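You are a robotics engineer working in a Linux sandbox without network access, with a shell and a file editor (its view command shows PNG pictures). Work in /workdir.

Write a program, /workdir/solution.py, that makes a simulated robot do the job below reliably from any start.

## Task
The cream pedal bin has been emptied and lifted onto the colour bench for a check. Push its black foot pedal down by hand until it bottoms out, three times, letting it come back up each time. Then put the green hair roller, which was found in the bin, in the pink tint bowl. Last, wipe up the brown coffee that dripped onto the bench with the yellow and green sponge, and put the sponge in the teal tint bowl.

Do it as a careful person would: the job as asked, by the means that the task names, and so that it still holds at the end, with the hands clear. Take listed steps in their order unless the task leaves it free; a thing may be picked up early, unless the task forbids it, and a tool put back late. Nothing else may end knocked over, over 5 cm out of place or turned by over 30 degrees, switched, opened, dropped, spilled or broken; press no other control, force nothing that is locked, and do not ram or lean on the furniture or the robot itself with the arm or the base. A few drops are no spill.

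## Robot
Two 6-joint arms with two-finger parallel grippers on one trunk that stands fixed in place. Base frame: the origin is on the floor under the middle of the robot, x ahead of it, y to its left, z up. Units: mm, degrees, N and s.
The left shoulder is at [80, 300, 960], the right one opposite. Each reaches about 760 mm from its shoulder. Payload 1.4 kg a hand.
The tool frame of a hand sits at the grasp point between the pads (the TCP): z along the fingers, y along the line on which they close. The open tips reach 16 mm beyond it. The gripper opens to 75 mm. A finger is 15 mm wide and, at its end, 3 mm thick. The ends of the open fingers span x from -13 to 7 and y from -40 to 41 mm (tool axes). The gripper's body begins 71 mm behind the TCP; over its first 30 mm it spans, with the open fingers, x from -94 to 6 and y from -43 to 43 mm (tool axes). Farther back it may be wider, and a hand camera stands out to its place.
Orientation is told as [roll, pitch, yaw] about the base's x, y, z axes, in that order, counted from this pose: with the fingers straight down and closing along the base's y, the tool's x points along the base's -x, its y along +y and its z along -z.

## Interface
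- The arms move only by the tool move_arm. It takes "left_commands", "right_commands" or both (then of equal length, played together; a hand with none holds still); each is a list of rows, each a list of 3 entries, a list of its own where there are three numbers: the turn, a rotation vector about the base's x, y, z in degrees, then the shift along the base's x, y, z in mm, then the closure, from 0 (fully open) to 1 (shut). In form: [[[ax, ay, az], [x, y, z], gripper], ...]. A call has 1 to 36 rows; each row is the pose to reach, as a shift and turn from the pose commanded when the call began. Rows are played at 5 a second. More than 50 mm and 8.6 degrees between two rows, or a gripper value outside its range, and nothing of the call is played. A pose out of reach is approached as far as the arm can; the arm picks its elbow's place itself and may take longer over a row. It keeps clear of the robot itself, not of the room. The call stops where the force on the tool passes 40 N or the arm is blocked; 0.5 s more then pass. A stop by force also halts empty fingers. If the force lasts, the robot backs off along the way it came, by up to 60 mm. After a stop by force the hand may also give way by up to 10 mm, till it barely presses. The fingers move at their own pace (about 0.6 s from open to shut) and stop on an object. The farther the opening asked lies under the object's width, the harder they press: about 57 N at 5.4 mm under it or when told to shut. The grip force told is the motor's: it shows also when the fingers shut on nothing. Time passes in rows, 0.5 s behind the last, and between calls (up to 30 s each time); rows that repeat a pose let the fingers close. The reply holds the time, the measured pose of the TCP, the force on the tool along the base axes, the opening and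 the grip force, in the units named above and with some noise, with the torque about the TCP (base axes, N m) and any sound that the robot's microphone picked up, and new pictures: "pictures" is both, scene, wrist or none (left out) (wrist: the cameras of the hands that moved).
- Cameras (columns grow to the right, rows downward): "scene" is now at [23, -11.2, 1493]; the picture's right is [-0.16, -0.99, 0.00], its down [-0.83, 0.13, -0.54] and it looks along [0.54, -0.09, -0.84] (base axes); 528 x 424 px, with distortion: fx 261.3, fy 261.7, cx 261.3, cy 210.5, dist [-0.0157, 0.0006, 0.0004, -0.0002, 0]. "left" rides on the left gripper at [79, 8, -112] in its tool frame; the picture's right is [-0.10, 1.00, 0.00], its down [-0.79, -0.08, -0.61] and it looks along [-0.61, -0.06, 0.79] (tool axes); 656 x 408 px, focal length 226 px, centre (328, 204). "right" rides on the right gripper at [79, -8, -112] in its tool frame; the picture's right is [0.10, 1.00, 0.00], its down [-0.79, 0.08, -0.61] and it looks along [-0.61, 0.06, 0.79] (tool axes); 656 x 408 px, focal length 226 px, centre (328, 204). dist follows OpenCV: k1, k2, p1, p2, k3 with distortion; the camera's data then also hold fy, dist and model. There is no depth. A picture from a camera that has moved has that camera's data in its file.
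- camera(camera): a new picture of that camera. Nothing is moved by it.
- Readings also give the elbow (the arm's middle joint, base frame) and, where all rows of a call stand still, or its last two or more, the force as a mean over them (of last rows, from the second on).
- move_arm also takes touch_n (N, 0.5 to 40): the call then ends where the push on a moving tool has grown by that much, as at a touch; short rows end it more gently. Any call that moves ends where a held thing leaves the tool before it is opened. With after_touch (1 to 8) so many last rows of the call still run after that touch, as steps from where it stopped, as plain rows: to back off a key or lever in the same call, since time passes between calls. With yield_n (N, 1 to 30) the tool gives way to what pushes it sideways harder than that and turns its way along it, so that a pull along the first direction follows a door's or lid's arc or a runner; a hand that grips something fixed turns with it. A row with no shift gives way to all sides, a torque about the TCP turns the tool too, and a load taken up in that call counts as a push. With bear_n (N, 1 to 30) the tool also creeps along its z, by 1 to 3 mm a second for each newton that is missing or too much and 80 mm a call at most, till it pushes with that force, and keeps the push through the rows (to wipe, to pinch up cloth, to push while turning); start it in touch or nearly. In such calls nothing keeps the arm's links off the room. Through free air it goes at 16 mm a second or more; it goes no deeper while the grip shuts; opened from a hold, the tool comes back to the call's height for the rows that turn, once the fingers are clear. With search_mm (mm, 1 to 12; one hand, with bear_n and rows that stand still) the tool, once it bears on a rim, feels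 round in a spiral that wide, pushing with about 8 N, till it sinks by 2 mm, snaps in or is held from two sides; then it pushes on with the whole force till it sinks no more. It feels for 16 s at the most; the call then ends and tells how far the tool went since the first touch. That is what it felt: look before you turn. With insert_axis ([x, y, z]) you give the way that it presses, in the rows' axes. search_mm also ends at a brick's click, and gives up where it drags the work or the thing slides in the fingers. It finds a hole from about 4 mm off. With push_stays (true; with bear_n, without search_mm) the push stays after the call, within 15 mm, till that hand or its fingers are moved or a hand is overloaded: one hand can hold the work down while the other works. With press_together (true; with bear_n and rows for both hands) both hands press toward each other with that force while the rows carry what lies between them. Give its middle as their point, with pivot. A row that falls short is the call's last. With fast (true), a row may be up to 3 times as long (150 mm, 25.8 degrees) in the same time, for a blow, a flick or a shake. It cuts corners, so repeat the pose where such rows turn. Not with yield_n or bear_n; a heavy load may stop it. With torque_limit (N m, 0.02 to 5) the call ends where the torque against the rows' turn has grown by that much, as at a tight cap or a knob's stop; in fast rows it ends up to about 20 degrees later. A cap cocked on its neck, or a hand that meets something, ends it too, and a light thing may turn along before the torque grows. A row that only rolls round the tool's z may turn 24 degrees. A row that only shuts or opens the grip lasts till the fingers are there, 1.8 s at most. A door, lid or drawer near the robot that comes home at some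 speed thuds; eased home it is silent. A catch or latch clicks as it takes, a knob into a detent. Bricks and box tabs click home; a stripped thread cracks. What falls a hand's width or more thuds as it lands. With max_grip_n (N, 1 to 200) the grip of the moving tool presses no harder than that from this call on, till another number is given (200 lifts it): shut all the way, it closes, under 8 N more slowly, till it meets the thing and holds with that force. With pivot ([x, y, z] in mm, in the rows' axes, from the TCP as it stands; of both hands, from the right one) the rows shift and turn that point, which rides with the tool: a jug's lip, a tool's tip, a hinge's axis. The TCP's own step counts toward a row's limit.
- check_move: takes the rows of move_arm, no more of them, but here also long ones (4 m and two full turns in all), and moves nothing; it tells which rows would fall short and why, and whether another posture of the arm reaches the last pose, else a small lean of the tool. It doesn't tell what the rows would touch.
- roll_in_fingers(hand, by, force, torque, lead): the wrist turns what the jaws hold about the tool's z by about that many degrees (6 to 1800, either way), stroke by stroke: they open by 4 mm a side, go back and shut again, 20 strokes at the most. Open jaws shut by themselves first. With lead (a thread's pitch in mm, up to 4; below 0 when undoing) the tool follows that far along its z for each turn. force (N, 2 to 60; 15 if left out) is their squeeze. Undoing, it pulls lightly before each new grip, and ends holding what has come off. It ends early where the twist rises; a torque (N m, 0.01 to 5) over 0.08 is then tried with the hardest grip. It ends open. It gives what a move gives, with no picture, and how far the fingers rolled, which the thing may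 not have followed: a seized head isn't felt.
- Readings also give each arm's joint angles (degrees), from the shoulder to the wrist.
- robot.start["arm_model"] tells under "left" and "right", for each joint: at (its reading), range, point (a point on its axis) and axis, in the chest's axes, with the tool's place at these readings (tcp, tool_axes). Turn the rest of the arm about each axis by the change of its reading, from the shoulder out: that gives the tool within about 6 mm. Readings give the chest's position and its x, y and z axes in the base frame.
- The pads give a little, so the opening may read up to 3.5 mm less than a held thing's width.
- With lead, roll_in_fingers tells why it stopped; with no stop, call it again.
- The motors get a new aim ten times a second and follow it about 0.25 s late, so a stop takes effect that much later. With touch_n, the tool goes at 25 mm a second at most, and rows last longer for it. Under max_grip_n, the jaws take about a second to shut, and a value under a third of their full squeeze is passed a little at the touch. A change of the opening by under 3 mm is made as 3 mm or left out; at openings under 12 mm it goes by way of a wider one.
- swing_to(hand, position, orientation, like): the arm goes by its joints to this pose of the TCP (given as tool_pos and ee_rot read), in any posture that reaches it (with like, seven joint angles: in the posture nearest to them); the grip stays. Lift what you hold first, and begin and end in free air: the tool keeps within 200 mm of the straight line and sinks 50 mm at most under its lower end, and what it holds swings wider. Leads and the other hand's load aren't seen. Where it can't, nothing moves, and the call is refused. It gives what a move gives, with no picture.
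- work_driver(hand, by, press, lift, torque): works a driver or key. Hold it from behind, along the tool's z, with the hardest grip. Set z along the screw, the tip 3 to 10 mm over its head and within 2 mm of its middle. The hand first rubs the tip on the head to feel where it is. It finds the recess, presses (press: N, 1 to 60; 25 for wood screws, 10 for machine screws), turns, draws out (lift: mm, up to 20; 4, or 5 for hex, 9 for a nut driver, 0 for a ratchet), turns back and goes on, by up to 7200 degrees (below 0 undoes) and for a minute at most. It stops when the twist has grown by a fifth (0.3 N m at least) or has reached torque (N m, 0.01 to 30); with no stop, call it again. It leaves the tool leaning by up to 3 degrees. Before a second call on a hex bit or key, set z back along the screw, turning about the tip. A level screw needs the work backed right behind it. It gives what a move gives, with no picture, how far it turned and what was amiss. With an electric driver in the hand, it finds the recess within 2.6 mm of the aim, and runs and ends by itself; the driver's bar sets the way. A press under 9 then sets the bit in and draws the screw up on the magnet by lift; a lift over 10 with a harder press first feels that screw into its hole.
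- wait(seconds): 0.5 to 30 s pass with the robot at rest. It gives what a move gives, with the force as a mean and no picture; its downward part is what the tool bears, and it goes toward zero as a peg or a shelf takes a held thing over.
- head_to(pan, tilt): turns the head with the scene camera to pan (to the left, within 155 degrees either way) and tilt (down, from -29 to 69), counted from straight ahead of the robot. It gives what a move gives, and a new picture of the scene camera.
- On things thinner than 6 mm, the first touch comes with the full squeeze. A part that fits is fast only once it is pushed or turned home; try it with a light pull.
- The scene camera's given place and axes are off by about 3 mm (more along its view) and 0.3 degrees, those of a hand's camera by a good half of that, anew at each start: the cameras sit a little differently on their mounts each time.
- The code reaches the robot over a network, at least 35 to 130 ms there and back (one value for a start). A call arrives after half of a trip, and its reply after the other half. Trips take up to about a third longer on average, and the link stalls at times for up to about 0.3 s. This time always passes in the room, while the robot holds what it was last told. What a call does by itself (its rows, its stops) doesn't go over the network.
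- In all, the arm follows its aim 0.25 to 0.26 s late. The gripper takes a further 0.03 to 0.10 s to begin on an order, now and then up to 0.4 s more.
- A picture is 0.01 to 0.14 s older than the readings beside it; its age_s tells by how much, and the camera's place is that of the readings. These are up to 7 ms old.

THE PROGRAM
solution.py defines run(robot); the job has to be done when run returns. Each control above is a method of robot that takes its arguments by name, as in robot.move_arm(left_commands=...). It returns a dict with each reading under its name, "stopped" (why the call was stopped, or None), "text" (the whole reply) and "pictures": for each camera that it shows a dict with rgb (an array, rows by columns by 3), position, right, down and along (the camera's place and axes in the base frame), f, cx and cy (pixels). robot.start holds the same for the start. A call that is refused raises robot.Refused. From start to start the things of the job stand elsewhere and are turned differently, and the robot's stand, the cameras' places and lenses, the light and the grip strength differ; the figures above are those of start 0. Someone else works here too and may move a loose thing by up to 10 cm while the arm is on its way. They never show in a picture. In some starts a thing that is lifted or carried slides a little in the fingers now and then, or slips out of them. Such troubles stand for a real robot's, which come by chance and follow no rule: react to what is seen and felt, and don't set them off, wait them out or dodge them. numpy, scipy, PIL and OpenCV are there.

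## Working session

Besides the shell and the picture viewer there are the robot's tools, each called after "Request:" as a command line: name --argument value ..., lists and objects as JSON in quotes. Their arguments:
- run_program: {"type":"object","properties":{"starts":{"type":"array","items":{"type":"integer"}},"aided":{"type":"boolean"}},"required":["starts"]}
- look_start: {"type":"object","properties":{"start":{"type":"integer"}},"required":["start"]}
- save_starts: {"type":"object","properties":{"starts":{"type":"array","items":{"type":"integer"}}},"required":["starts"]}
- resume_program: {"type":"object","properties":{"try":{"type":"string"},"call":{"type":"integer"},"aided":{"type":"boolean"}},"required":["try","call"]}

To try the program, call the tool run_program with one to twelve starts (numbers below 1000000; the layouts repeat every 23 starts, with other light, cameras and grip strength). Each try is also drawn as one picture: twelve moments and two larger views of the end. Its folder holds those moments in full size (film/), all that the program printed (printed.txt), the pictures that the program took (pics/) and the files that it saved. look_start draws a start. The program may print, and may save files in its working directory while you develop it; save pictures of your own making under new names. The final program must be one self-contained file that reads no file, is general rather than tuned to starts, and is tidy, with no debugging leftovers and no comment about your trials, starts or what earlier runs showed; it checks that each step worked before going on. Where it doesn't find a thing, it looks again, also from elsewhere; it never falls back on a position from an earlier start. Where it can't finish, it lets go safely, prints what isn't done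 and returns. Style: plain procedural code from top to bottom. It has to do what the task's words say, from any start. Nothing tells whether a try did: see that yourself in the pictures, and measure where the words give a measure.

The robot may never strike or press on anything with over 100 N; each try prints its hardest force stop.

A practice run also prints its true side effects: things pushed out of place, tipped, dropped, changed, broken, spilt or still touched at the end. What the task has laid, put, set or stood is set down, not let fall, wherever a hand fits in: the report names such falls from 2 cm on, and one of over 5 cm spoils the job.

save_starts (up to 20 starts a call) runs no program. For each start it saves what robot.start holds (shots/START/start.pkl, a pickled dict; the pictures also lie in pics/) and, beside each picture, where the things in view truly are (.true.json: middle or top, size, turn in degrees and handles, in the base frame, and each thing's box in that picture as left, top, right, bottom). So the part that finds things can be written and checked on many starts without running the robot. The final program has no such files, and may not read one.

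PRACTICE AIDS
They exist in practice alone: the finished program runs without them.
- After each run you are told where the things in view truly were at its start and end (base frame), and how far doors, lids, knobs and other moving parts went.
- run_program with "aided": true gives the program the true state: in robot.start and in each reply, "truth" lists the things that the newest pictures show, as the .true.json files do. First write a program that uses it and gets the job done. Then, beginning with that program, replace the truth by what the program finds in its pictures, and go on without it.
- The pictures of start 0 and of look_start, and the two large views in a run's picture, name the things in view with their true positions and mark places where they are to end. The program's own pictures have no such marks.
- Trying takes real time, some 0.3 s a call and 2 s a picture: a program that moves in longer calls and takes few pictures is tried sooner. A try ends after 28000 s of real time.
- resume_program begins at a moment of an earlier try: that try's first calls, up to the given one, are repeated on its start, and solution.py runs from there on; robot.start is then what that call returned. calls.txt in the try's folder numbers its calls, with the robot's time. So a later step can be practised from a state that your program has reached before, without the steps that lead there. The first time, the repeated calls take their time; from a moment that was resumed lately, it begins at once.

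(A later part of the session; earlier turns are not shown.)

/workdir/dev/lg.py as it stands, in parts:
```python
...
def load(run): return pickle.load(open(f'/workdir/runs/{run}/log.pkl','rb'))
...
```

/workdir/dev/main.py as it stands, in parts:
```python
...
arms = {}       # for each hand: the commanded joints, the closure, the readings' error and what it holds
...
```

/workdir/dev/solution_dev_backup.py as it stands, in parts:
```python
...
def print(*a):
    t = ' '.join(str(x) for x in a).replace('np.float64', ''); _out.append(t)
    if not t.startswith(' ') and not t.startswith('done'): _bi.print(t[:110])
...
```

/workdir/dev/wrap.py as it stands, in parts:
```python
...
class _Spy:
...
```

```bash
cd /workdir; export OMP_NUM_THREADS=1; python - <<'EOF'
import sys; sys.path.insert(0,'/workdir/dev')
from lg import *
L=load('015_start55')
for i,e in enumerate(L[:75]):
    T={t['name']:t.get('now') for t in e[2].get('truth') or [] if t['name'] in('pedal','pedal bin lid')}
    if any(abs(v or 0)>0.05 for v in T.values()) or e[0]!='move_arm' and i>25: print(i,e[0],e[2].get('time'),T,[l for l in e[2]['text'].splitlines() if l.startswith('heard')])
EOF
grep -v "^      T" runs/015_start55/dev.txt | cut -c1-170 | sed -n '1,16p'; grep -B12 -A8 "left arm: stopped" runs/015_start55/dev.txt | cut -c1-170
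```

```text
26 camera None {'pedal': -0.0} []
27 camera None {'pedal': -0.0} []
29 camera None {'pedal': -0.0, 'pedal bin lid': -0.0} []
35 camera None {'pedal': -0.0, 'pedal bin lid': -0.0} []
44 move_arm 80.4 {'pedal': 1.0, 'pedal bin lid': 10.3} []
45 move_arm 81.8 {'pedal': 4.7} ['heard: click']
46 move_arm 83.3 {'pedal': 6.5} []
47 move_arm 84.9 {'pedal': 6.5} []
48 move_arm 88.4 {'pedal': 5.8} []
52 camera None {'pedal': -0.0, 'pedal bin lid': -0.0} []
55 move_arm 105.6 {'pedal': 0.0, 'pedal bin lid': 0.4} []
56 move_arm 106.9 {'pedal': 1.3, 'pedal bin lid': 14.1} []
57 move_arm 108.3 {'pedal': 6.4} ['heard: click']
58 move_arm 110.0 {'pedal': 6.5} []
59 move_arm 113.4 {'pedal': 5.9} []
64 camera None {'pedal': -0.0, 'pedal bin lid': -0.0} []
67 move_arm 131.1 {'pedal': 0.1, 'pedal bin lid': 1.1} []
68 move_arm 132.5 {'pedal': 1.5, 'pedal bin lid': 16.0} []
69 move_arm 133.8 {'pedal': 6.5} ['heard: click']
70 move_arm 135.6 {'pedal': 6.5} []
71 move_arm 138.9 {'pedal': 5.7} []
   pedal gap -1.5
   grip plan {'score': (2.3086472363993304), 'gap': (16.920363857280474), 'hand': 'left', 'p': array([547.76795862,  92.17590582, 883.        ]), 'heading': (265.45972973
   sight sponge overlap 0.94 shift [-2.  -5.6  1.9] turn [-1.  -1.9 -1. ] dyaw -0.0
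   sight sponge overlap 0.97 shift [-2.  -5.8  2.2] turn [-1.8 -2.  -1. ] dyaw -0.0
   sight sponge overlap 0.95 shift [-2.7 -4.9  3.4] turn [-1.1 -2.4 -1. ] dyaw -0.0
   miss [-0.8 -0.8  2.3]
left arm: stopped in row 4 (left hand): the held thing left the tool; the commanded pose is now the measured one
   pedal gap -1.5
   sits 0.73 slid [ 0.8  8.9 -2.2] middle [ 0.5  0.  12.9] tilt 45 grip 32.8 8.0
   pedal gap 109.4
   press plan 26.94846521050191 left (0, 0, 35, -85)
   sight bin overlap 0.94 shift [-5.2 -4.5  1. ] turn [-0.8 -0.6 -1.5] dyaw 0.1
   sight bin overlap 0.93 shift [-4.  -5.9 -1.5] turn [-0.8 -0.5 -1.6] dyaw 0.5
   push 8.0 travel 1.2 [-7.  3. -2.] [-4.9, 3.1, 6.8]  [0.0]
   push 11.0 travel 2.3 [-8.  4. -3.] [-2.9, 0.8, 11.1]  [0.0]
   push 14.0 travel 3.9 [-9.  4. -5.] [-0.9, -1.0, 13.6]  [0.0]
      T 1 1.6 hair roller [494, -152, 887] 0
      T 1 1.6 pink [538, -363, 888] 0
      T 1 1.6 sponge [551, 86, 876] None
      T 1 1.6 teal [750, 210, 888] 0
   pedal gap -1.5
   grip plan {'score': (2.3086472363993304), 'gap': (16.920363857280474), 'hand': 'left', 'p': array([547.76795862,  92.17590582, 883.        ]), 'heading': (265.45972973
   sight sponge overlap 0.94 shift [-2.  -5.6  1.9] turn [-1.  -1.9 -1. ] dyaw -0.0
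   sight sponge overlap 0.97 shift [-2.  -5.8  2.2] turn [-1.8 -2.  -1. ] dyaw -0.0
   sight sponge overlap 0.95 shift [-2.7 -4.9  3.4] turn [-1.1 -2.4 -1. ] dyaw -0.0
   miss [-0.8 -0.8  2.3]
      T 13 27.5 sponge [554, 85, 878] None
left arm: stopped in row 4 (left hand): the held thing left the tool; the commanded pose is now the measured one
      T 14 30.1 sponge [543, 88, 921] None
   pedal gap -1.5
      T 15 32.0 sponge [535, 125, 924] None
      T 16 33.0 sponge [535, 125, 945] None
   sits 0.73 slid [ 0.8  8.9 -2.2] middle [ 0.5  0.  12.9] tilt 45 grip 32.8 8.0
      T 18 34.8 sponge [536, 124, 957] None
      T 19 38.1 sponge [471, 186, 955] None
      T 20 40.1 sponge [471, 186, 897] None
```

View /workdir/runs/015_start55/film.png

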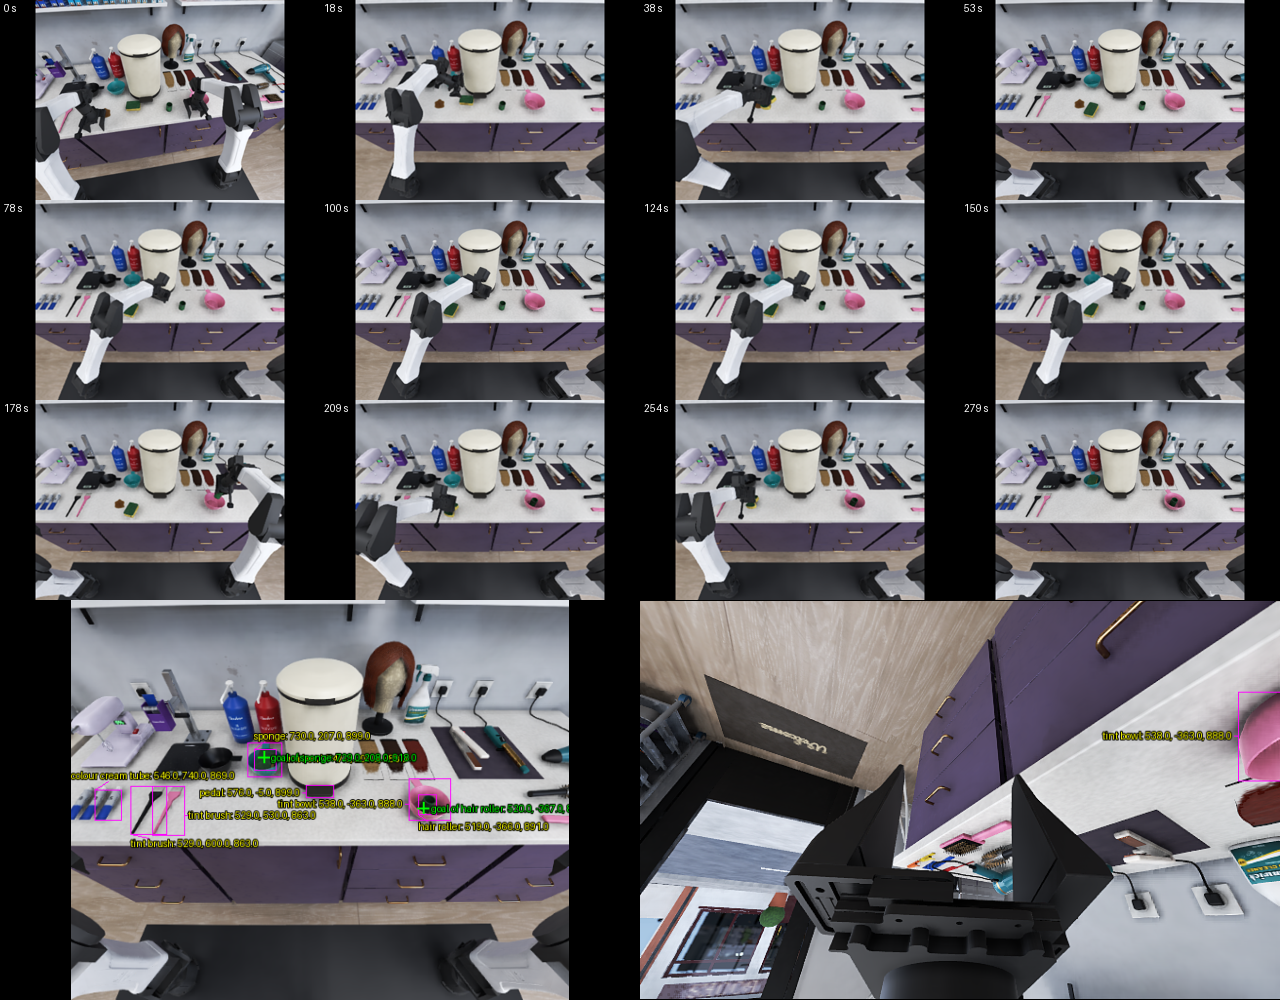

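```bash
cd /workdir && cat > dev/sab.py <<'EOF'

_getattr = _Spy.__getattr__
def _sab(s, n):
    f = _getattr(s, n)
    if n != 'move_arm': return f
    d = s.__dict__
    if 'rng' not in d:
        d['rng'] = np.random.default_rng(int(s.start['pictures']['scene']['rgb'].sum()))
        d['left'] = {'roller': int(d['rng'].integers(1, 3)), 'sponge': int(d['rng'].choice([1, 2, 2, 8, 9, 10, 13, 15, 16, 16, 17]))}
    def g(**k):
        hand = 'left' if 'left_commands' in k else 'right'
        held = arms[hand]['held']
        if held:
            d['left'][held['name']] -= 1
            if d['left'][held['name']] == 0:
                rows = k[hand + '_commands']
                at = int(d['rng'].integers(len(rows) // 2 if held['name'] == 'roller' and len(rows) < 9 else 0, len(rows)))
                rows = [[a, b, 0.0 if i >= at else c] for i, (a, b, c) in enumerate(rows)] + [[rows[-1][0], rows[-1][1], 0.0]] * 3 + [rows[-1]] * 3
                k[hand + '_commands'] = rows[:36]
                print(f"DROP {held['name']} at call {len(s.log)} row {at} of {len(rows) - 6}")
        return f(**k)
    return g
_Spy.__getattr__ = _sab
EOF
cat > dev/mk.sh <<'EOF'
cd /workdir
if [ "$1" = final ]; then grep -v '#DEV$' dev/main.py > solution.py
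elif [ "$1" = sab ]; then cat dev/main.py dev/wrap.py dev/sab.py > solution.py
else cat dev/main.py dev/wrap.py > solution.py; fi
EOF
sh dev/mk.sh sab && python -c "import solution"
```

```text
(no output)
```

Request:
run_program --starts '[46,47,48,49,51,52,53,56]' --aided true

```text
start 46: the program ran to its end; ended at 327 s after 183 calls; force stops 0; side effects: benchsponge was dropped, not set down; sponge was let fall 8 cm into its place; picture: runs/016_start46/film.png
truly, at the start (base frame, mm): pedal middle [575.0, -5.0, 899.0], turned to -0.0 degrees (shut 0.0, open 6.0); hair roller middle [545.0, -81.0, 887.0], turned 69.0 degrees; tint bowl middle [487.0, -342.0, 888.0], turned -24.0 degrees; sponge middle [514.0, 82.0, 876.0]; tint bowl middle [722.0, 216.0, 888.0], turned 179.0 degrees; tint brush middle [528.0, 530.0, 863.0], turned 0.0 degrees; tint brush middle [528.0, 600.0, 863.0], turned 0.0 degrees; tint bowl middle [735.0, 382.0, 888.0], turned -90.0 degrees; kitchen scale tare button middle [687.0, 505.0, 879.0], slid to -0.0 (shut 0.0, open 2.0); middle right top colour drawer middle [597.0, -418.0, 660.0], slid to 0.0 (shut 0.0, open 352.0); middle left colour door middle [438.0, 177.0, 458.0], turned to 0.0 degrees (shut 0.0, open 100.0)
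truly, at the end (base frame, mm): pedal middle [575.0, -5.0, 899.0], turned to -0.0 degrees (shut 0.0, open 6.0); hair roller middle [477.0, -337.0, 881.0], turned 85.0 degrees; tint bowl middle [489.0, -342.0, 888.0], turned -24.0 degrees; sponge middle [738.0, 219.0, 899.0]; tint bowl middle [722.0, 216.0, 888.0], turned 179.0 degrees; tint brush middle [528.0, 530.0, 863.0], turned 0.0 degrees; tint brush middle [528.0, 600.0, 863.0], turned 0.0 degrees; colour cream tube middle [546.0, 740.0, 869.0], turned -90.0 degrees
truly, parts that move: pedal turns from 0 (shut) to 6 (open) degrees: -0 at the start, -0 to 6.5 on the way, -0 at the end; kitchen scale tare button slides from 0 (shut) to 2 (open) mm: -0 at the start, -0 to -0 on the way, -0 at the end; middle right top colour drawer slides from 0 (shut) to 352 (open) mm: 0 at the start, 0 to 0 on the way, 0 at the end; middle left colour door turns from 0 (shut) to 100 (open) degrees: 0 at the start, 0 to 0 on the way, 0 at the end; pedal bin lid turns from 0 (shut) to 94 (open) degrees: -0 at the start, -0 to 19.8 on the way, -0 at the end; 30 vol developer pump slides from 0 (shut) to 13 (open) mm: -0 at the start, -0 to -0 on the way, -0 at the end; foil feed button slides from 0 (shut) to 3 (open) mm: -0 at the start, -0 to -0 on the way, -0 at the end; wringer crank turns from 0 (shut) to 360 (open) degrees: 0 at the start, 0 to 0 on the way, 0 at the end
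DROP roller at call 71 row 1 of 14
the roller is not in the fingers
DROP sponge at call 126 row 3 of 6
the sponge is not in the fingers
not found: teal bowl
not found: teal bowl
not found: teal bowl
not found: teal bowl
not found: sponge
not found: teal bowl

start 47: the program ran to its end; ended at 265 s after 123 calls; force stops 0; side effects: sponge was let fall 5 cm into its place; picture: runs/016_start47/film.png
truly, at the start (base frame, mm): pedal middle [561.0, -5.0, 899.0], turned to -0.0 degrees (shut 0.0, open 6.0); hair roller middle [483.0, -86.0, 887.0], turned 1.0 degrees; tint bowl middle [492.0, -300.0, 888.0], turned 73.0 degrees; sponge middle [488.0, 144.0, 876.0]; tint bowl middle [722.0, 202.0, 888.0], turned -90.0 degrees; tint brush middle [515.0, 530.0, 863.0], turned 0.0 degrees; tint brush middle [515.0, 600.0, 863.0], turned 0.0 degrees; tint bowl middle [722.0, 382.0, 888.0], turned -90.0 degrees; kitchen scale tare button middle [674.0, 505.0, 879.0], slid to -0.0 (shut 0.0, open 2.0); middle right top colour drawer middle [597.0, -418.0, 660.0], slid to 0.0 (shut 0.0, open 352.0); pedal bin middle [711.0, -5.0, 1032.0], turned -90.0 degrees; middle left colour door middle [438.0, 177.0, 458.0], turned to 0.0 degrees (shut 0.0, open 100.0); kitchen scale middle [760.0, 560.0, 869.0], turned -90.0 degrees
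truly, at the end (base frame, mm): pedal middle [561.0, -5.0, 899.0], turned to -0.0 degrees (shut 0.0, open 6.0); hair roller middle [485.0, -317.0, 891.0], turned 115.0 degrees; tint bowl middle [492.0, -301.0, 888.0], turned 74.0 degrees; sponge middle [744.0, 232.0, 908.0]; tint bowl middle [722.0, 202.0, 888.0], turned -90.0 degrees; tint brush middle [515.0, 530.0, 863.0], turned 0.0 degrees; tint brush middle [515.0, 600.0, 863.0], turned 0.0 degrees; colour cream tube middle [546.0, 740.0, 869.0], turned -90.0 degrees
truly, parts that move: pedal turns from 0 (shut) to 6 (open) degrees: -0 at the start, -0 to 6.5 on the way, -0 at the end; kitchen scale tare button slides from 0 (shut) to 2 (open) mm: -0 at the start, -0 to -0 on the way, -0 at the end; middle right top colour drawer slides from 0 (shut) to 352 (open) mm: 0 at the start, 0 to 0 on the way, 0 at the end; middle left colour door turns from 0 (shut) to 100 (open) degrees: 0 at the start, 0 to 0 on the way, 0 at the end; pedal bin lid turns from 0 (shut) to 94 (open) degrees: -0 at the start, -0 to 41 on the way, -0 at the end; 30 vol developer pump slides from 0 (shut) to 13 (open) mm: -0 at the start, -0 to -0 on the way, -0 at the end; wringer crank turns from 0 (shut) to 360 (open) degrees: 0 at the start, 0 to 0 on the way, 0 at the end; 20 vol developer pump slides from 0 (shut) to 13 (open) mm: -0 at the start, -0 to -0 on the way, -0 at the end
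DROP roller at call 65 row 6 of 14
the roller is not in the fingers
DROP sponge at call 118 row 7 of 8
left arm: stopped in row 13 (left hand): the held thing left the tool; the commanded pose is now the measured 
the sponge is not in the fingers

start 48: the program ran to its end; ended at 403 s after 235 calls; force stops 0; side effects: none; picture: runs/016_start48/film.png
truly, at the start (base frame, mm): pedal middle [545.0, -5.0, 899.0], turned to -0.0 degrees (shut 0.0, open 6.0); hair roller middle [524.0, -250.0, 887.0], turned -29.0 degrees; tint bowl middle [489.0, -427.0, 888.0], turned -149.0 degrees; sponge middle [500.0, 162.0, 876.0]; tint bowl middle [689.0, 206.0, 888.0], turned -176.0 degrees; tint brush middle [499.0, 530.0, 863.0], turned 0.0 degrees; middle right top colour drawer middle [597.0, -418.0, 660.0], slid to 0.0 (shut 0.0, open 352.0); tint bowl middle [706.0, 382.0, 888.0], turned -90.0 degrees; tint brush middle [499.0, 600.0, 863.0], turned 0.0 degrees; kitchen scale tare button middle [658.0, 505.0, 879.0], slid to -0.0 (shut 0.0, open 2.0); hair tress middle [794.0, -322.0, 863.0], its own corners [[665.0, -279.0, 863.0], [663.0, -354.0, 863.0], [923.0, -359.0, 863.0], [924.0, -284.0, 863.0]], 100% lying open; hair tress middle [794.0, -222.0, 863.0], its own corners [[665.0, -179.0, 863.0], [663.0, -254.0, 864.0], [922.0, -259.0, 863.0], [924.0, -184.0, 863.0]], 100% lying open; hair tress middle [794.0, -422.0, 863.0], its own corners [[665.0, -379.0, 863.0], [663.0, -454.0, 863.0], [923.0, -459.0, 863.0], [924.0, -384.0, 864.0]], 100% lying open; pedal bin middle [695.0, -5.0, 1032.0], turned -90.0 degrees; kitchen scale middle [744.0, 560.0, 869.0], turned -90.0 degrees
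truly, at the end (base frame, mm): pedal middle [545.0, -5.0, 899.0], turned to -0.0 degrees (shut 0.0, open 6.0); hair roller middle [513.0, -416.0, 881.0], turned -103.0 degrees; tint bowl middle [491.0, -428.0, 888.0], turned -149.0 degrees; sponge middle [710.0, 212.0, 901.0]; tint bowl middle [690.0, 204.0, 888.0], turned -176.0 degrees; tint brush middle [499.0, 530.0, 863.0], turned 0.0 degrees; tint brush middle [499.0, 600.0, 863.0], turned 0.0 degrees; colour cream tube middle [546.0, 740.0, 869.0], turned -90.0 degrees
truly, parts that move: pedal turns from 0 (shut) to 6 (open) degrees: -0 at the start, -0 to 6.5 on the way, -0 at the end; middle right top colour drawer slides from 0 (shut) to 352 (open) mm: 0 at the start, 0 to 0 on the way, 0 at the end; kitchen scale tare button slides from 0 (shut) to 2 (open) mm: -0 at the start, -0 to -0 on the way, -0 at the end; pedal bin lid turns from 0 (shut) to 94 (open) degrees: -0 at the start, -0 to 26.4 on the way, -0 at the end; 30 vol developer pump slides from 0 (shut) to 13 (open) mm: -0 at the start, -0 to -0 on the way, -0 at the end; foil feed button slides from 0 (shut) to 3 (open) mm: -0 at the start, -0 to -0 on the way, -0 at the end; flat iron arm turns from 9 (shut) to 0 (open) degrees: 9 at the start, 9 to 9 on the way, 9 at the end; middle left colour door turns from 0 (shut) to 100 (open) degrees: 0 at the start, 0 to 0 on the way, 0 at the end
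DROP roller at call 65 row 4 of 11
the roller is not in the fingers
DROP sponge at call 116 row 4 of 7
the sponge is not in the fingers
not found: teal bowl
not found: sponge
not found: teal bowl
not found: sponge
not found: teal bowl
not found: sponge
not found: teal bowl
not found: sponge
not found: teal bowl
not found: sponge
not found: teal bowl
NOT DONE: put the sponge in the teal bowl

start 49: the program ran to its end; ended at 325 s after 160 calls; force stops 0; side effects: none; picture: runs/016_start49/film.png
truly, at the start (base frame, mm): pedal middle [561.0, -76.0, 899.0], turned to -0.0 degrees (shut 0.0, open 6.0); hair roller middle [485.0, -138.0, 887.0], turned 157.0 degrees; tint bowl middle [576.0, -428.0, 888.0], turned 95.0 degrees; sponge middle [489.0, 29.0, 876.0]; tint bowl middle [722.0, 131.0, 888.0], turned -90.0 degrees; tint brush middle [515.0, 459.0, 863.0], turned 0.0 degrees; tint brush middle [515.0, 529.0, 863.0], turned 0.0 degrees; tint bowl middle [722.0, 311.0, 888.0], turned -90.0 degrees; middle right top colour drawer middle [597.0, -468.0, 660.0], slid to 0.0 (shut 0.0, open 352.0); pedal bin middle [711.0, -76.0, 1032.0], turned -90.0 degrees; hair tress middle [794.0, -272.0, 863.0], its own corners [[665.0, -229.0, 863.0], [663.0, -304.0, 864.0], [922.0, -309.0, 863.0], [924.0, -234.0, 863.0]], 100% lying open; hair tress middle [794.0, -372.0, 863.0], its own corners [[665.0, -329.0, 863.0], [663.0, -404.0, 863.0], [923.0, -409.0, 863.0], [924.0, -334.0, 863.0]], 100% lying open; kitchen scale middle [760.0, 489.0, 869.0], turned -90.0 degrees; hair tress middle [794.0, -472.0, 863.0], its own corners [[665.0, -429.0, 863.0], [663.0, -504.0, 863.0], [923.0, -509.0, 863.0], [924.0, -434.0, 864.0]], 100% lying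 open
truly, at the end (base frame, mm): pedal middle [561.0, -76.0, 899.0], turned to -0.0 degrees (shut 0.0, open 6.0); hair roller middle [579.0, -446.0, 891.0], turned 119.0 degrees; tint bowl middle [576.0, -428.0, 888.0], turned 95.0 degrees; sponge middle [719.0, 148.0, 900.0]; tint bowl middle [718.0, 131.0, 888.0], turned -89.0 degrees; tint brush middle [515.0, 529.0, 863.0], turned 0.0 degrees; tint brush middle [515.0, 459.0, 863.0], turned 0.0 degrees; colour cream tube middle [546.0, 690.0, 869.0], turned -90.0 degrees; colour cream tube middle [546.0, 745.0, 869.0], turned -90.0 degrees
truly, parts that move: pedal turns from 0 (shut) to 6 (open) degrees: -0 at the start, -0 to 6.5 on the way, -0 at the end; middle right top colour drawer slides from 0 (shut) to 352 (open) mm: 0 at the start, 0 to 0 on the way, 0 at the end; wringer crank turns from 0 (shut) to 360 (open) degrees: 0 at the start, 0 to 0 on the way, 0 at the end; pedal bin lid turns from 0 (shut) to 94 (open) degrees: -0 at the start, -0 to 34 on the way, -0 at the end; 30 vol developer pump slides from 0 (shut) to 13 (open) mm: -0 at the start, -0 to -0 on the way, -0 at the end; flat iron arm turns from 9 (shut) to 0 (open) degrees: 9 at the start, 9 to 9 on the way, 9 at the end; middle left colour door turns from 0 (shut) to 100 (open) degrees: 0 at the start, 0 to 0 on the way, 0 at the end; 20 vol developer pump slides from 0 (shut) to 13 (open) mm: -0 at the start, -0 to -0 on the way, -0 at the end
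DROP roller at call 75 row 5 of 17
the roller is not in the fingers
left arm: stopped in row 4 (left hand): the held thing left the tool; the commanded pose is now the measured o
DROP sponge at call 131 row 6 of 14
the sponge is not in the fingers

start 51: the program ran to its end; ended at 279 s after 158 calls; force stops 0; side effects: roller on the floor; benchsponge was dropped, not set down; sponge was let fall 6 cm into its place; picture: runs/016_start51/film.png
truly, at the start (base frame, mm): pedal middle [494.0, -155.0, 899.0], turned to -0.0 degrees (shut 0.0, open 6.0); hair roller middle [449.0, -200.0, 887.0], turned 58.0 degrees; tint bowl middle [500.0, -523.0, 888.0], turned -33.0 degrees; sponge middle [453.0, -44.0, 876.0]; tint bowl middle [695.0, 58.0, 888.0], turned -175.0 degrees; tint brush middle [448.0, 380.0, 863.0], turned 0.0 degrees; tint brush middle [448.0, 450.0, 863.0], turned 0.0 degrees; kitchen scale tare button middle [607.0, 355.0, 879.0], slid to -0.0 (shut 0.0, open 2.0); tint bowl middle [655.0, 232.0, 888.0], turned -90.0 degrees; pedal bin middle [644.0, -155.0, 1032.0], turned -90.0 degrees; colour cream tube middle [496.0, 590.0, 869.0], turned -90.0 degrees; kitchen scale middle [693.0, 410.0, 869.0], turned -90.0 degrees; tube cap middle [560.0, 590.0, 874.0], turned -90.0 degrees; hair tress middle [744.0, -372.0, 863.0], its own corners [[615.0, -329.0, 863.0], [613.0, -404.0, 864.0], [872.0, -409.0, 863.0], [874.0, -334.0, 863.0]], 100% lying open; middle right top colour drawer middle [547.0, -568.0, 660.0], slid to 0.0 (shut 0.0, open 352.0); hair tress middle [744.0, -472.0, 863.0], its own corners [[615.0, -429.0, 863.0], [613.0, -504.0, 863.0], [873.0, -509.0, 863.0], [874.0, -434.0, 863.0]], 100% lying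 open
truly, at the end (base frame, mm): pedal middle [494.0, -155.0, 899.0], turned to -0.0 degrees (shut 0.0, open 6.0); hair roller middle [194.0, -876.0, 17.0], turned 97.0 degrees; tint bowl middle [500.0, -523.0, 888.0], turned -33.0 degrees; sponge middle [712.0, 60.0, 899.0]; tint bowl middle [696.0, 58.0, 888.0], turned -175.0 degrees; tint brush middle [448.0, 450.0, 863.0], turned 0.0 degrees; tint brush middle [448.0, 380.0, 863.0], turned 0.0 degrees
truly, parts that move: pedal turns from 0 (shut) to 6 (open) degrees: -0 at the start, -0 to 6.5 on the way, -0 at the end; kitchen scale tare button slides from 0 (shut) to 2 (open) mm: -0 at the start, -0 to -0 on the way, -0 at the end; middle right top colour drawer slides from 0 (shut) to 352 (open) mm: 0 at the start, 0 to 0 on the way, 0 at the end; wringer crank turns from 0 (shut) to 360 (open) degrees: 0 at the start, 0 to 0 on the way, 0 at the end; pedal bin lid turns from 0 (shut) to 94 (open) degrees: -0 at the start, -0 to 22.5 on the way, -0 at the end; 30 vol developer pump slides from 0 (shut) to 13 (open) mm: -0 at the start, -0 to -0 on the way, -0 at the end; middle left colour door turns from 0 (shut) to 100 (open) degrees: 0 at the start, 0 to 0 on the way, 0 at the end; 20 vol developer pump slides from 0 (shut) to 13 (open) mm: -0 at the start, -0 to -0 on the way, -0 at the end
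DROP roller at call 69 row 11 of 20
the roller is not in the fingers
not found: roller
not found: roller
not found: roller
not found: roller
not found: roller
not found: roller
DROP sponge at call 153 row 3 of 5
the sponge is not in the fingers
NOT DONE: put the roller in the pink bowl

start 52: the program ran to its end; ended at 254 s after 118 calls; force stops 0; side effects: benchsponge was dropped, not set down; sponge was let fall 6 cm into its place; picture: runs/016_start52/film.png
truly, at the start (base frame, mm): pedal middle [501.0, -55.0, 899.0], turned to -0.0 degrees (shut 0.0, open 6.0); hair roller middle [462.0, -246.0, 887.0], turned -49.0 degrees; tint bowl middle [501.0, -426.0, 888.0], turned 158.0 degrees; sponge middle [451.0, 32.0, 876.0]; tint bowl middle [661.0, 152.0, 888.0], turned -90.0 degrees; tint brush middle [454.0, 480.0, 863.0], turned 0.0 degrees; tint brush middle [454.0, 550.0, 863.0], turned 0.0 degrees; kitchen scale tare button middle [613.0, 455.0, 879.0], slid to -0.0 (shut 0.0, open 2.0); tint bowl middle [661.0, 332.0, 888.0], turned -90.0 degrees; middle right top colour drawer middle [547.0, -468.0, 660.0], slid to 0.0 (shut 0.0, open 352.0); kitchen scale middle [699.0, 510.0, 869.0], turned -90.0 degrees; wringer crank middle [749.0, 450.0, 1069.0], turned to 0.0 degrees (shut 0.0, open 360.0); pedal bin middle [651.0, -55.0, 1032.0], turned -90.0 degrees; hair tress middle [744.0, -272.0, 863.0], its own corners [[615.0, -229.0, 863.0], [613.0, -304.0, 864.0], [872.0, -309.0, 863.0], [874.0, -234.0, 863.0]], 100% lying open; hair tress middle [744.0, -372.0, 863.0], its own corners [[615.0, -329.0, 863.0], [613.0, -404.0, 863.0], [873.0, -409.0, 863.0], [874.0, -334.0, 863.0]], 100% lying open
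truly, at the end (base frame, mm): pedal middle [501.0, -55.0, 899.0], turned to -0.0 degrees (shut 0.0, open 6.0); hair roller middle [526.0, -435.0, 881.0], turned -105.0 degrees; tint bowl middle [502.0, -426.0, 888.0], turned 158.0 degrees; sponge middle [651.0, 173.0, 903.0]; tint bowl middle [661.0, 152.0, 888.0], turned -90.0 degrees; tint brush middle [454.0, 550.0, 863.0], turned 0.0 degrees; tint brush middle [454.0, 480.0, 863.0], turned 0.0 degrees; colour cream tube middle [496.0, 690.0, 869.0], turned -90.0 degrees; colour cream tube middle [496.0, 745.0, 869.0], turned -90.0 degrees; tube cap middle [560.0, 690.0, 874.0], turned -90.0 degrees; colour cream tube middle [496.0, 800.0, 869.0], turned -90.0 degrees; kitchen scale tare button middle [613.0, 455.0, 879.0], slid to -0.0 (shut 0.0, open 2.0); tube cap middle [560.0, 745.0, 874.0], turned -90.0 degrees
truly, parts that move: pedal turns from 0 (shut) to 6 (open) degrees: -0 at the start, -0 to 6.5 on the way, -0 at the end; kitchen scale tare button slides from 0 (shut) to 2 (open) mm: -0 at the start, -0 to -0 on the way, -0 at the end; middle right top colour drawer slides from 0 (shut) to 352 (open) mm: 0 at the start, 0 to 0 on the way, 0 at the end; wringer crank turns from 0 (shut) to 360 (open) degrees: 0 at the start, 0 to 0 on the way, 0 at the end; pedal bin lid turns from 0 (shut) to 94 (open) degrees: -0 at the start, -0 to 25.4 on the way, -0 at the end; 30 vol developer pump slides from 0 (shut) to 13 (open) mm: -0 at the start, -0 to -0 on the way, -0 at the end; flat iron arm turns from 9 (shut) to 0 (open) degrees: 9 at the start, 9 to 9 on the way, 9 at the end; middle left colour door turns from 0 (shut) to 100 (open) degrees: 0 at the start, 0 to 0 on the way, 0 at the end
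DROP roller at call 59 row 3 of 7
the roller is not in the fingers
DROP sponge at call 114 row 3 of 6
the sponge is not in the fingers

start 53: the program ran to its end; ended at 363 s after 195 calls; force stops 0; side effects: roller on the floor; picture: runs/016_start53/film.png
truly, at the start (base frame, mm): pedal middle [576.0, -55.0, 899.0], turned to -0.0 degrees (shut 0.0, open 6.0); hair roller middle [516.0, -229.0, 887.0], turned 168.0 degrees; tint bowl middle [482.0, -408.0, 888.0], turned -69.0 degrees; sponge middle [480.0, -53.0, 876.0]; tint bowl middle [737.0, 152.0, 888.0], turned -90.0 degrees; tint brush middle [530.0, 480.0, 863.0], turned 0.0 degrees; tint brush middle [530.0, 550.0, 863.0], turned 0.0 degrees; kitchen scale tare button middle [689.0, 455.0, 879.0], slid to -0.0 (shut 0.0, open 2.0); tint bowl middle [737.0, 332.0, 888.0], turned -90.0 degrees; middle right top colour drawer middle [597.0, -468.0, 660.0], slid to 0.0 (shut 0.0, open 352.0); kitchen scale middle [775.0, 510.0, 869.0], turned -90.0 degrees
truly, at the end (base frame, mm): pedal middle [576.0, -55.0, 899.0], turned to -0.0 degrees (shut 0.0, open 6.0); tint bowl middle [481.0, -408.0, 888.0], turned -70.0 degrees; sponge middle [735.0, 169.0, 897.0]; tint bowl middle [734.0, 152.0, 888.0], turned -88.0 degrees; tint brush middle [530.0, 550.0, 863.0], turned 0.0 degrees; tint brush middle [530.0, 480.0, 863.0], turned 0.0 degrees; colour cream tube middle [546.0, 690.0, 869.0], turned -90.0 degrees; colour cream tube middle [546.0, 745.0, 869.0], turned -90.0 degrees
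truly, parts that move: pedal turns from 0 (shut) to 6 (open) degrees: -0 at the start, -0 to 6.5 on the way, -0 at the end; kitchen scale tare button slides from 0 (shut) to 2 (open) mm: -0 at the start, -0 to -0 on the way, -0 at the end; middle right top colour drawer slides from 0 (shut) to 352 (open) mm: 0 at the start, 0 to 0 on the way, 0 at the end; wringer crank turns from 0 (shut) to 360 (open) degrees: 0 at the start, 0 to 0 on the way, 0 at the end; pedal bin lid turns from 0 (shut) to 94 (open) degrees: -0 at the start, -0 to 31.6 on the way, -0 at the end; 30 vol developer pump slides from 0 (shut) to 13 (open) mm: -0 at the start, -0 to -0 on the way, -0 at the end; foil feed button slides from 0 (shut) to 3 (open) mm: -0 at the start, -0 to -0 on the way, -0 at the end; 20 vol developer pump slides from 0 (shut) to 13 (open) mm: -0 at the start, -0 to -0 on the way, -0 at the end
DROP roller at call 66 row 6 of 11
the roller is not in the fingers
not found: roller
not found: roller
not found: roller
not found: roller
not found: roller
not found: roller
DROP sponge at call 131 row 0 of 7
the sponge is not in the fingers
NOT DONE: put the roller in the pink bowl

start 56: the program ran to its end; ended at 641 s after 396 calls; force stops 0; side effects: none; picture: runs/016_start56/film.png
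truly, at the start (base frame, mm): pedal middle [590.0, -55.0, 899.0], turned to -0.0 degrees (shut 0.0, open 6.0); hair roller middle [561.0, -137.0, 887.0], turned -100.0 degrees; tint bowl middle [543.0, -480.0, 888.0], turned -127.0 degrees; sponge middle [527.0, 30.0, 876.0]; tint bowl middle [750.0, 152.0, 888.0], turned -90.0 degrees; tint brush middle [543.0, 480.0, 863.0], turned 0.0 degrees; tint brush middle [543.0, 550.0, 863.0], turned 0.0 degrees; kitchen scale tare button middle [702.0, 455.0, 879.0], slid to -0.0 (shut 0.0, open 2.0); tint bowl middle [750.0, 332.0, 888.0], turned -90.0 degrees; middle right top colour drawer middle [647.0, -468.0, 660.0], slid to 0.0 (shut 0.0, open 352.0); pedal bin middle [740.0, -55.0, 1032.0], turned -90.0 degrees; kitchen scale middle [788.0, 510.0, 869.0], turned -90.0 degrees; hair tress middle [844.0, -272.0, 863.0], its own corners [[715.0, -229.0, 863.0], [713.0, -304.0, 864.0], [972.0, -309.0, 863.0], [974.0, -234.0, 863.0]], 100% lying open
truly, at the end (base frame, mm): pedal middle [590.0, -55.0, 899.0], turned to -0.0 degrees (shut 0.0, open 6.0); hair roller middle [557.0, -468.0, 881.0], turned -107.0 degrees; tint bowl middle [543.0, -480.0, 888.0], turned -127.0 degrees; sponge middle [608.0, 292.0, 876.0]; tint bowl middle [750.0, 152.0, 888.0], turned -90.0 degrees; tint brush middle [543.0, 550.0, 863.0], turned 0.0 degrees; tint brush middle [543.0, 480.0, 863.0], turned 0.0 degrees
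truly, parts that move: pedal turns from 0 (shut) to 6 (open) degrees: -0 at the start, -0 to 6.5 on the way, -0 at the end; kitchen scale tare button slides from 0 (shut) to 2 (open) mm: -0 at the start, -0 to -0 on the way, -0 at the end; middle right top colour drawer slides from 0 (shut) to 352 (open) mm: 0 at the start, 0 to 0 on the way, 0 at the end; pedal bin lid turns from 0 (shut) to 94 (open) degrees: -0 at the start, -0 to 42.9 on the way, -0 at the end; 30 vol developer pump slides from 0 (shut) to 13 (open) mm: -0 at the start, -0 to -0 on the way, -0 at the end; foil feed button slides from 0 (shut) to 3 (open) mm: -0 at the start, -0 to -0 on the way, -0 at the end; flat iron arm turns from 9 (shut) to 0 (open) degrees: 9 at the start, 9 to 9 on the way, 9 at the end; middle left colour door turns from 0 (shut) to 100 (open) degrees: 0 at the start, 0 to 0 on the way, 0 at the end
DROP roller at call 70 row 3 of 7
the roller is not in the fingers
DROP sponge at call 143 row 5 of 7
the teal bowl is not where it was
the teal bowl is not where it was
the teal bowl is not where it was
the teal bowl is not where it was
the teal bowl is not where it was
the teal bowl is not where it was
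left arm: stopped in row 4 (left hand): the held thing left the tool; the commanded pose is now the measured o
the teal bowl is not where it was
the teal bowl is not where it was
the teal bowl is not where it was
the teal bowl is not where it was
the teal bowl is not where it was
the teal bowl is not where it was
the teal bowl is not where it was
the teal bowl is not where it was
the teal bowl is not where it was
the teal bowl is not where it was
the teal bowl is not where it was
the teal bowl is not where it was
NOT DONE: wipe up the coffee
NOT DONE: put the sponge in the teal bowl
```

```bash
cd /workdir; sed -n '/DROP sponge/,$p' runs/016_start56/dev.txt | cut -c1-150 | head -60; for s in 46 47 48 49 52 56; do echo "--- $s"; sed -n '/DROP roller/,/lies_in roller/p' runs/016_start$s/dev.txt | grep -v "sight\|miss" | cut -c1-130 | head -12; done
```

```text
DROP sponge at call 143 row 5 of 7
      T 143 296.2 sponge [575, 269, 877] None
   wipe height -15.911078578555248
      T 144 304.1 sponge [557, 182, 876] None
      T 145 311.9 sponge [596, 226, 876] None
      T 146 312.9 sponge [601, 257, 876] None
      T 147 315.1 sponge [607, 268, 911] None
      T 148 317.1 sponge [560, 346, 926] None
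   brownness 0.019 1.0 False
   sits 0.80 slid [-7.   6.2 -4.2] middle [4.4 0.  8.6] tilt 45 grip 32.9 9.9
   bowl plan (0, 0, 10, 16, 17, array([740., 167., 903.]))
      T 151 320.7 sponge [691, 175, 980] None
      T 152 None sponge [691, 175, 981] None
   sight teal bowl overlap 0.94 shift [  6.1   4.2 -31.3] turn [ 0.5  0.  -2.6] dyaw -0.3
   bowl plan (0, 4, 14, 18, 13, array([736., 168., 910.]))
      T 153 322.8 sponge [731, 151, 975] None
   sight teal bowl overlap 0.97 shift [ -5.2 -16.7 -32.7] turn [ 1.   1.3 -2.8] dyaw 2.3
the teal bowl is not where it was
      T 155 None sponge [731, 150, 975] None
   sits 0.81 slid [-0.6  0.1 -4.9] middle [-2.6  0.  14.8] tilt 45 grip 32.9 10.2
   bowl plan (0, 4, 12, 18, 18, array([736., 168., 910.]))
      T 156 325.1 sponge [694, 169, 975] None
   sight teal bowl overlap 0.94 shift [  3.7   2.2 -33.7] turn [-0.2 -1.1 -3.2] dyaw -0.1
   bowl plan (0, 4, 14, 20, 12, array([736., 168., 909.]))
      T 158 327.1 sponge [735, 158, 979] None
      T 159 327.9 sponge [733, 148, 978] None
   sight teal bowl overlap 0.96 shift [ -5.9 -16.1 -34.5] turn [ 0.7  0.6 -3.3] dyaw 1.3
the teal bowl is not where it was
   sits 0.81 slid [ 0.1  0.7 -4.4] middle [-3.3  0.  14.9] tilt 45 grip 32.9 10.8
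   bowl plan (0, 4, 14, 20, 13, array([735., 169., 909.]))
      T 162 330.2 sponge [696, 173, 979] None
   sight teal bowl overlap 0.94 shift [  5.1   2.6 -34.6] turn [-0.2 -1.3 -3.6] dyaw -0.4
   bowl plan (0, 4, 14, 20, 13, array([735., 169., 909.]))
      T 164 332.1 sponge [733, 156, 981] None
      T 165 332.9 sponge [731, 150, 980] None
   sight teal bowl overlap 0.96 shift [ -5.8 -15.3 -34.6] turn [ 0.7  0.4 -3.7] dyaw 0.5
the teal bowl is not where it was
      T 167 337.1 sponge [600, 108, 974] None
      T 168 339.1 sponge [598, 109, 904] None
      T 169 339.9 sponge [598, 109, 905] None
      T 170 340.7 sponge [599, 109, 906] None
      T 171 341.8 sponge [603, 107, 904] None
      T 172 343.6 sponge [602, 111, 876] None
   grip plan {'score': (16.38916097676853), 'gap': (18.33770041356406), 'hand': 'left', 'p': array([603.85040202, 105.47581814, 880.        ]), 'headi
   sight sponge overlap 0.96 shift [  6.4   0.2 -24.6] turn [ 3.   2.2 -2.4] dyaw -0.0
   sight sponge overlap 0.96 shift [  7.4  -2.5 -21.5] turn [ 3.3  3.3 -2.2] dyaw -0.0
   sight sponge overlap 0.96 shift [  7.8  -3.1 -22.7] turn [ 2.9  2.9 -2.2] dyaw -0.0
   sight sponge overlap 0.95 shift [  9.   -2.5 -21.4] turn [ 3.5  3.8 -1.9] dyaw -0.0
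   miss [ 4.1  0.7 13.6]
   sight sponge overlap 0.97 shift [ 10.3  -3.3 -21.5] turn [ 3.6  3.9 -2. ] dyaw 0.0
   miss [2.8 0.6 2.1]
      T 190 373.6 sponge [604, 111, 877] None
   pedal gap 78.1
      T 191 375.6 sponge [604, 111, 938] None
   sits 0.82 slid [2.7 6.3 0.9] middle [ 6.3 -0.   2.3] tilt 45 grip 32.5 8.1
   sits 0.83 slid [0.1 0.9 1.3] middle [9.  0.  8.6] tilt 45 grip 32.5 8.1
   bowl plan (0, 0, 10, 16, 23, array([751., 166., 910.]))
      T 194 378.5 sponge [702, 176, 979] None
   sight teal bowl overlap 0.98 shift [ 12.3  -1.6 -21.8] turn [ 2.2  5.1 -3.1] dyaw 3.1
   bowl plan (0, 0, 10, 14, 23, array([751., 166., 910.]))
--- 46
DROP roller at call 71 row 1 of 14
      T 71 151.3 hair roller [495, -93, 877] 90
the roller is not in the fingers
   grip plan {'score': (17.33899892905398), 'gap': (29.653779985338957), 'hand': 'right', 'p': array([496.29300289, -94.09426123, 
      T 82 170.6 hair roller [495, -96, 877] 90
      T 83 172.6 hair roller [495, -96, 947] 89
   sits 0.93 slid [0.3 1.1 0.6] middle [2.4 0.  4.5] tilt 30 grip 39.3 14.4
   sits 0.93 slid [-0.5  0.7  0.4] middle [2.7 0.  5.6] tilt 30 grip 39.3 14.4
   bowl plan (0, 0, 0, 0, 50, array([ 467., -334.,  889.]))
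      T 86 176.0 hair roller [465, -330, 963] 88
   bowl plan (0, 0, 0, 0, 50, array([ 467., -334.,  889.]))
      T 88 177.2 hair roller [473, -338, 957] 89
--- 47
DROP roller at call 65 row 6 of 14
      T 65 138.5 hair roller [487, -201, 887] 0
      T 65 138.5 pink [492, -301, 888] 0
      call 65 138.5 ['heard: thud']
the roller is not in the fingers
   grip plan {'score': (13.721127742167766), 'gap': (17.471127742167766), 'hand': 'right', 'p': array([ 496.53194923, -194.8227631
      T 74 157.0 hair roller [486, -203, 888] 0
      T 75 159.0 hair roller [484, -204, 960] 1
      T 76 None hair roller [484, -204, 960] 0
   sits 0.96 slid [-2.9  0.5  0.7] middle [ 3.3 -0.   7.5] tilt 35 grip 34.7 9.8
   sits 0.96 slid [-0.4  0.6  0.8] middle [0.4 0.  8. ] tilt 35 grip 34.7 9.8
   bowl plan (0, 0, 0, 0, 56, array([ 492., -313.,  899.]))
--- 48
DROP roller at call 65 row 4 of 11
      T 65 138.3 hair roller [480, -310, 877] 90
      call 65 138.3 ['heard: thud']
the roller is not in the fingers
   grip plan {'score': (-11.108503357153623), 'gap': (-6.911838098514196), 'hand': 'right', 'p': array([ 484.51271279, -303.518834
   grip plan {'score': (-11.108503357153623), 'gap': (-6.911838098514196), 'hand': 'right', 'p': array([ 484.51271279, -303.518834
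      T 76 156.3 hair roller [480, -308, 877] 90
      T 77 158.4 hair roller [480, -308, 955] 90
   sits 0.94 slid [-0.1 -0.9  0.7] middle [ 3.7 -0.   5.1] tilt 30 grip 38.9 13.8
      T 79 None hair roller [480, -308, 956] 90
   sits 0.93 slid [-0.2 -1.   0.7] middle [3.6 0.  4.2] tilt 30 grip 38.9 13.8
   bowl plan (0, 0, 0, 0, 46, array([ 506., -413.,  886.]))
--- 49
DROP roller at call 75 row 5 of 17
      T 75 155.1 hair roller [533, -213, 887] 0
the roller is not in the fingers
   grip plan {'score': (18.0), 'gap': (27.81271732323693), 'hand': 'right', 'p': array([ 535.7150722 , -212.75636963,  893.       
      T 86 174.7 hair roller [533, -216, 888] 0
      T 87 176.7 hair roller [534, -216, 956] 1
   sits 0.94 slid [-3.3  0.5  0.2] middle [4.4 0.  6.5] tilt 30 grip 38.0 7.7
   sits 0.94 slid [-0.7  0.8  0.4] middle [1. 0. 7.] tilt 30 grip 38.0 7.7
   bowl plan (0, 0, 0, 0, 56, array([ 580., -445.,  898.]))
      T 90 180.5 hair roller [574, -445, 964] 3
      T 91 None hair roller [575, -445, 965] 3
   bowl plan (0, 0, 0, 0, 56, array([ 580., -445.,  898.]))
--- 52
DROP roller at call 59 row 3 of 7
      T 59 129.5 hair roller [411, -263, 877] 90
the roller is not in the fingers
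   grip plan {'score': (17.986682152421363), 'gap': (54.878979821036936), 'hand': 'right', 'p': array([ 413.66728009, -255.5155256
      T 72 151.4 hair roller [411, -264, 877] 90
      T 73 153.4 hair roller [409, -264, 952] 90
   sits 0.96 slid [-0.4  0.2 -1. ] middle [1.  0.  3.2] tilt 30 grip 39.4 10.4
   sits 0.96 slid [-0.2  0.3 -1.1] middle [0.6 0.  3.4] tilt 30 grip 39.4 10.4
   bowl plan (0, 0, 0, 0, 48, array([ 519., -423.,  885.]))
      T 76 156.8 hair roller [516, -425, 967] 91
   bowl plan (0, 0, 0, 0, 48, array([ 519., -423.,  885.]))
      T 78 158.0 hair roller [525, -432, 946] 93
--- 56
DROP roller at call 70 row 3 of 7
      T 70 149.1 hair roller [525, -164, 877] 90
the roller is not in the fingers
   grip plan {'score': (17.753816687378702), 'gap': (36.5816837203233), 'hand': 'right', 'p': array([ 525.10730702, -167.5811318 ,
      T 81 172.4 hair roller [526, -167, 877] 90
      T 82 174.6 hair roller [526, -167, 946] 89
   sits 0.89 slid [-1.1  0.   0.5] middle [0.5 0.  4.3] tilt 30 grip 39.5 12.5
   sits 0.89 slid [-0.3  0.3  0.3] middle [-0.6  0.   4.4] tilt 30 grip 39.5 12.5
   bowl plan (0, 0, 0, 0, 50, array([ 548., -471.,  886.]))
      T 85 178.7 hair roller [551, -463, 968] 88
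   bowl plan (0, 0, 0, 0, 50, array([ 548., -471.,  886.]))
      T 87 179.9 hair roller [556, -469, 953] 89
```

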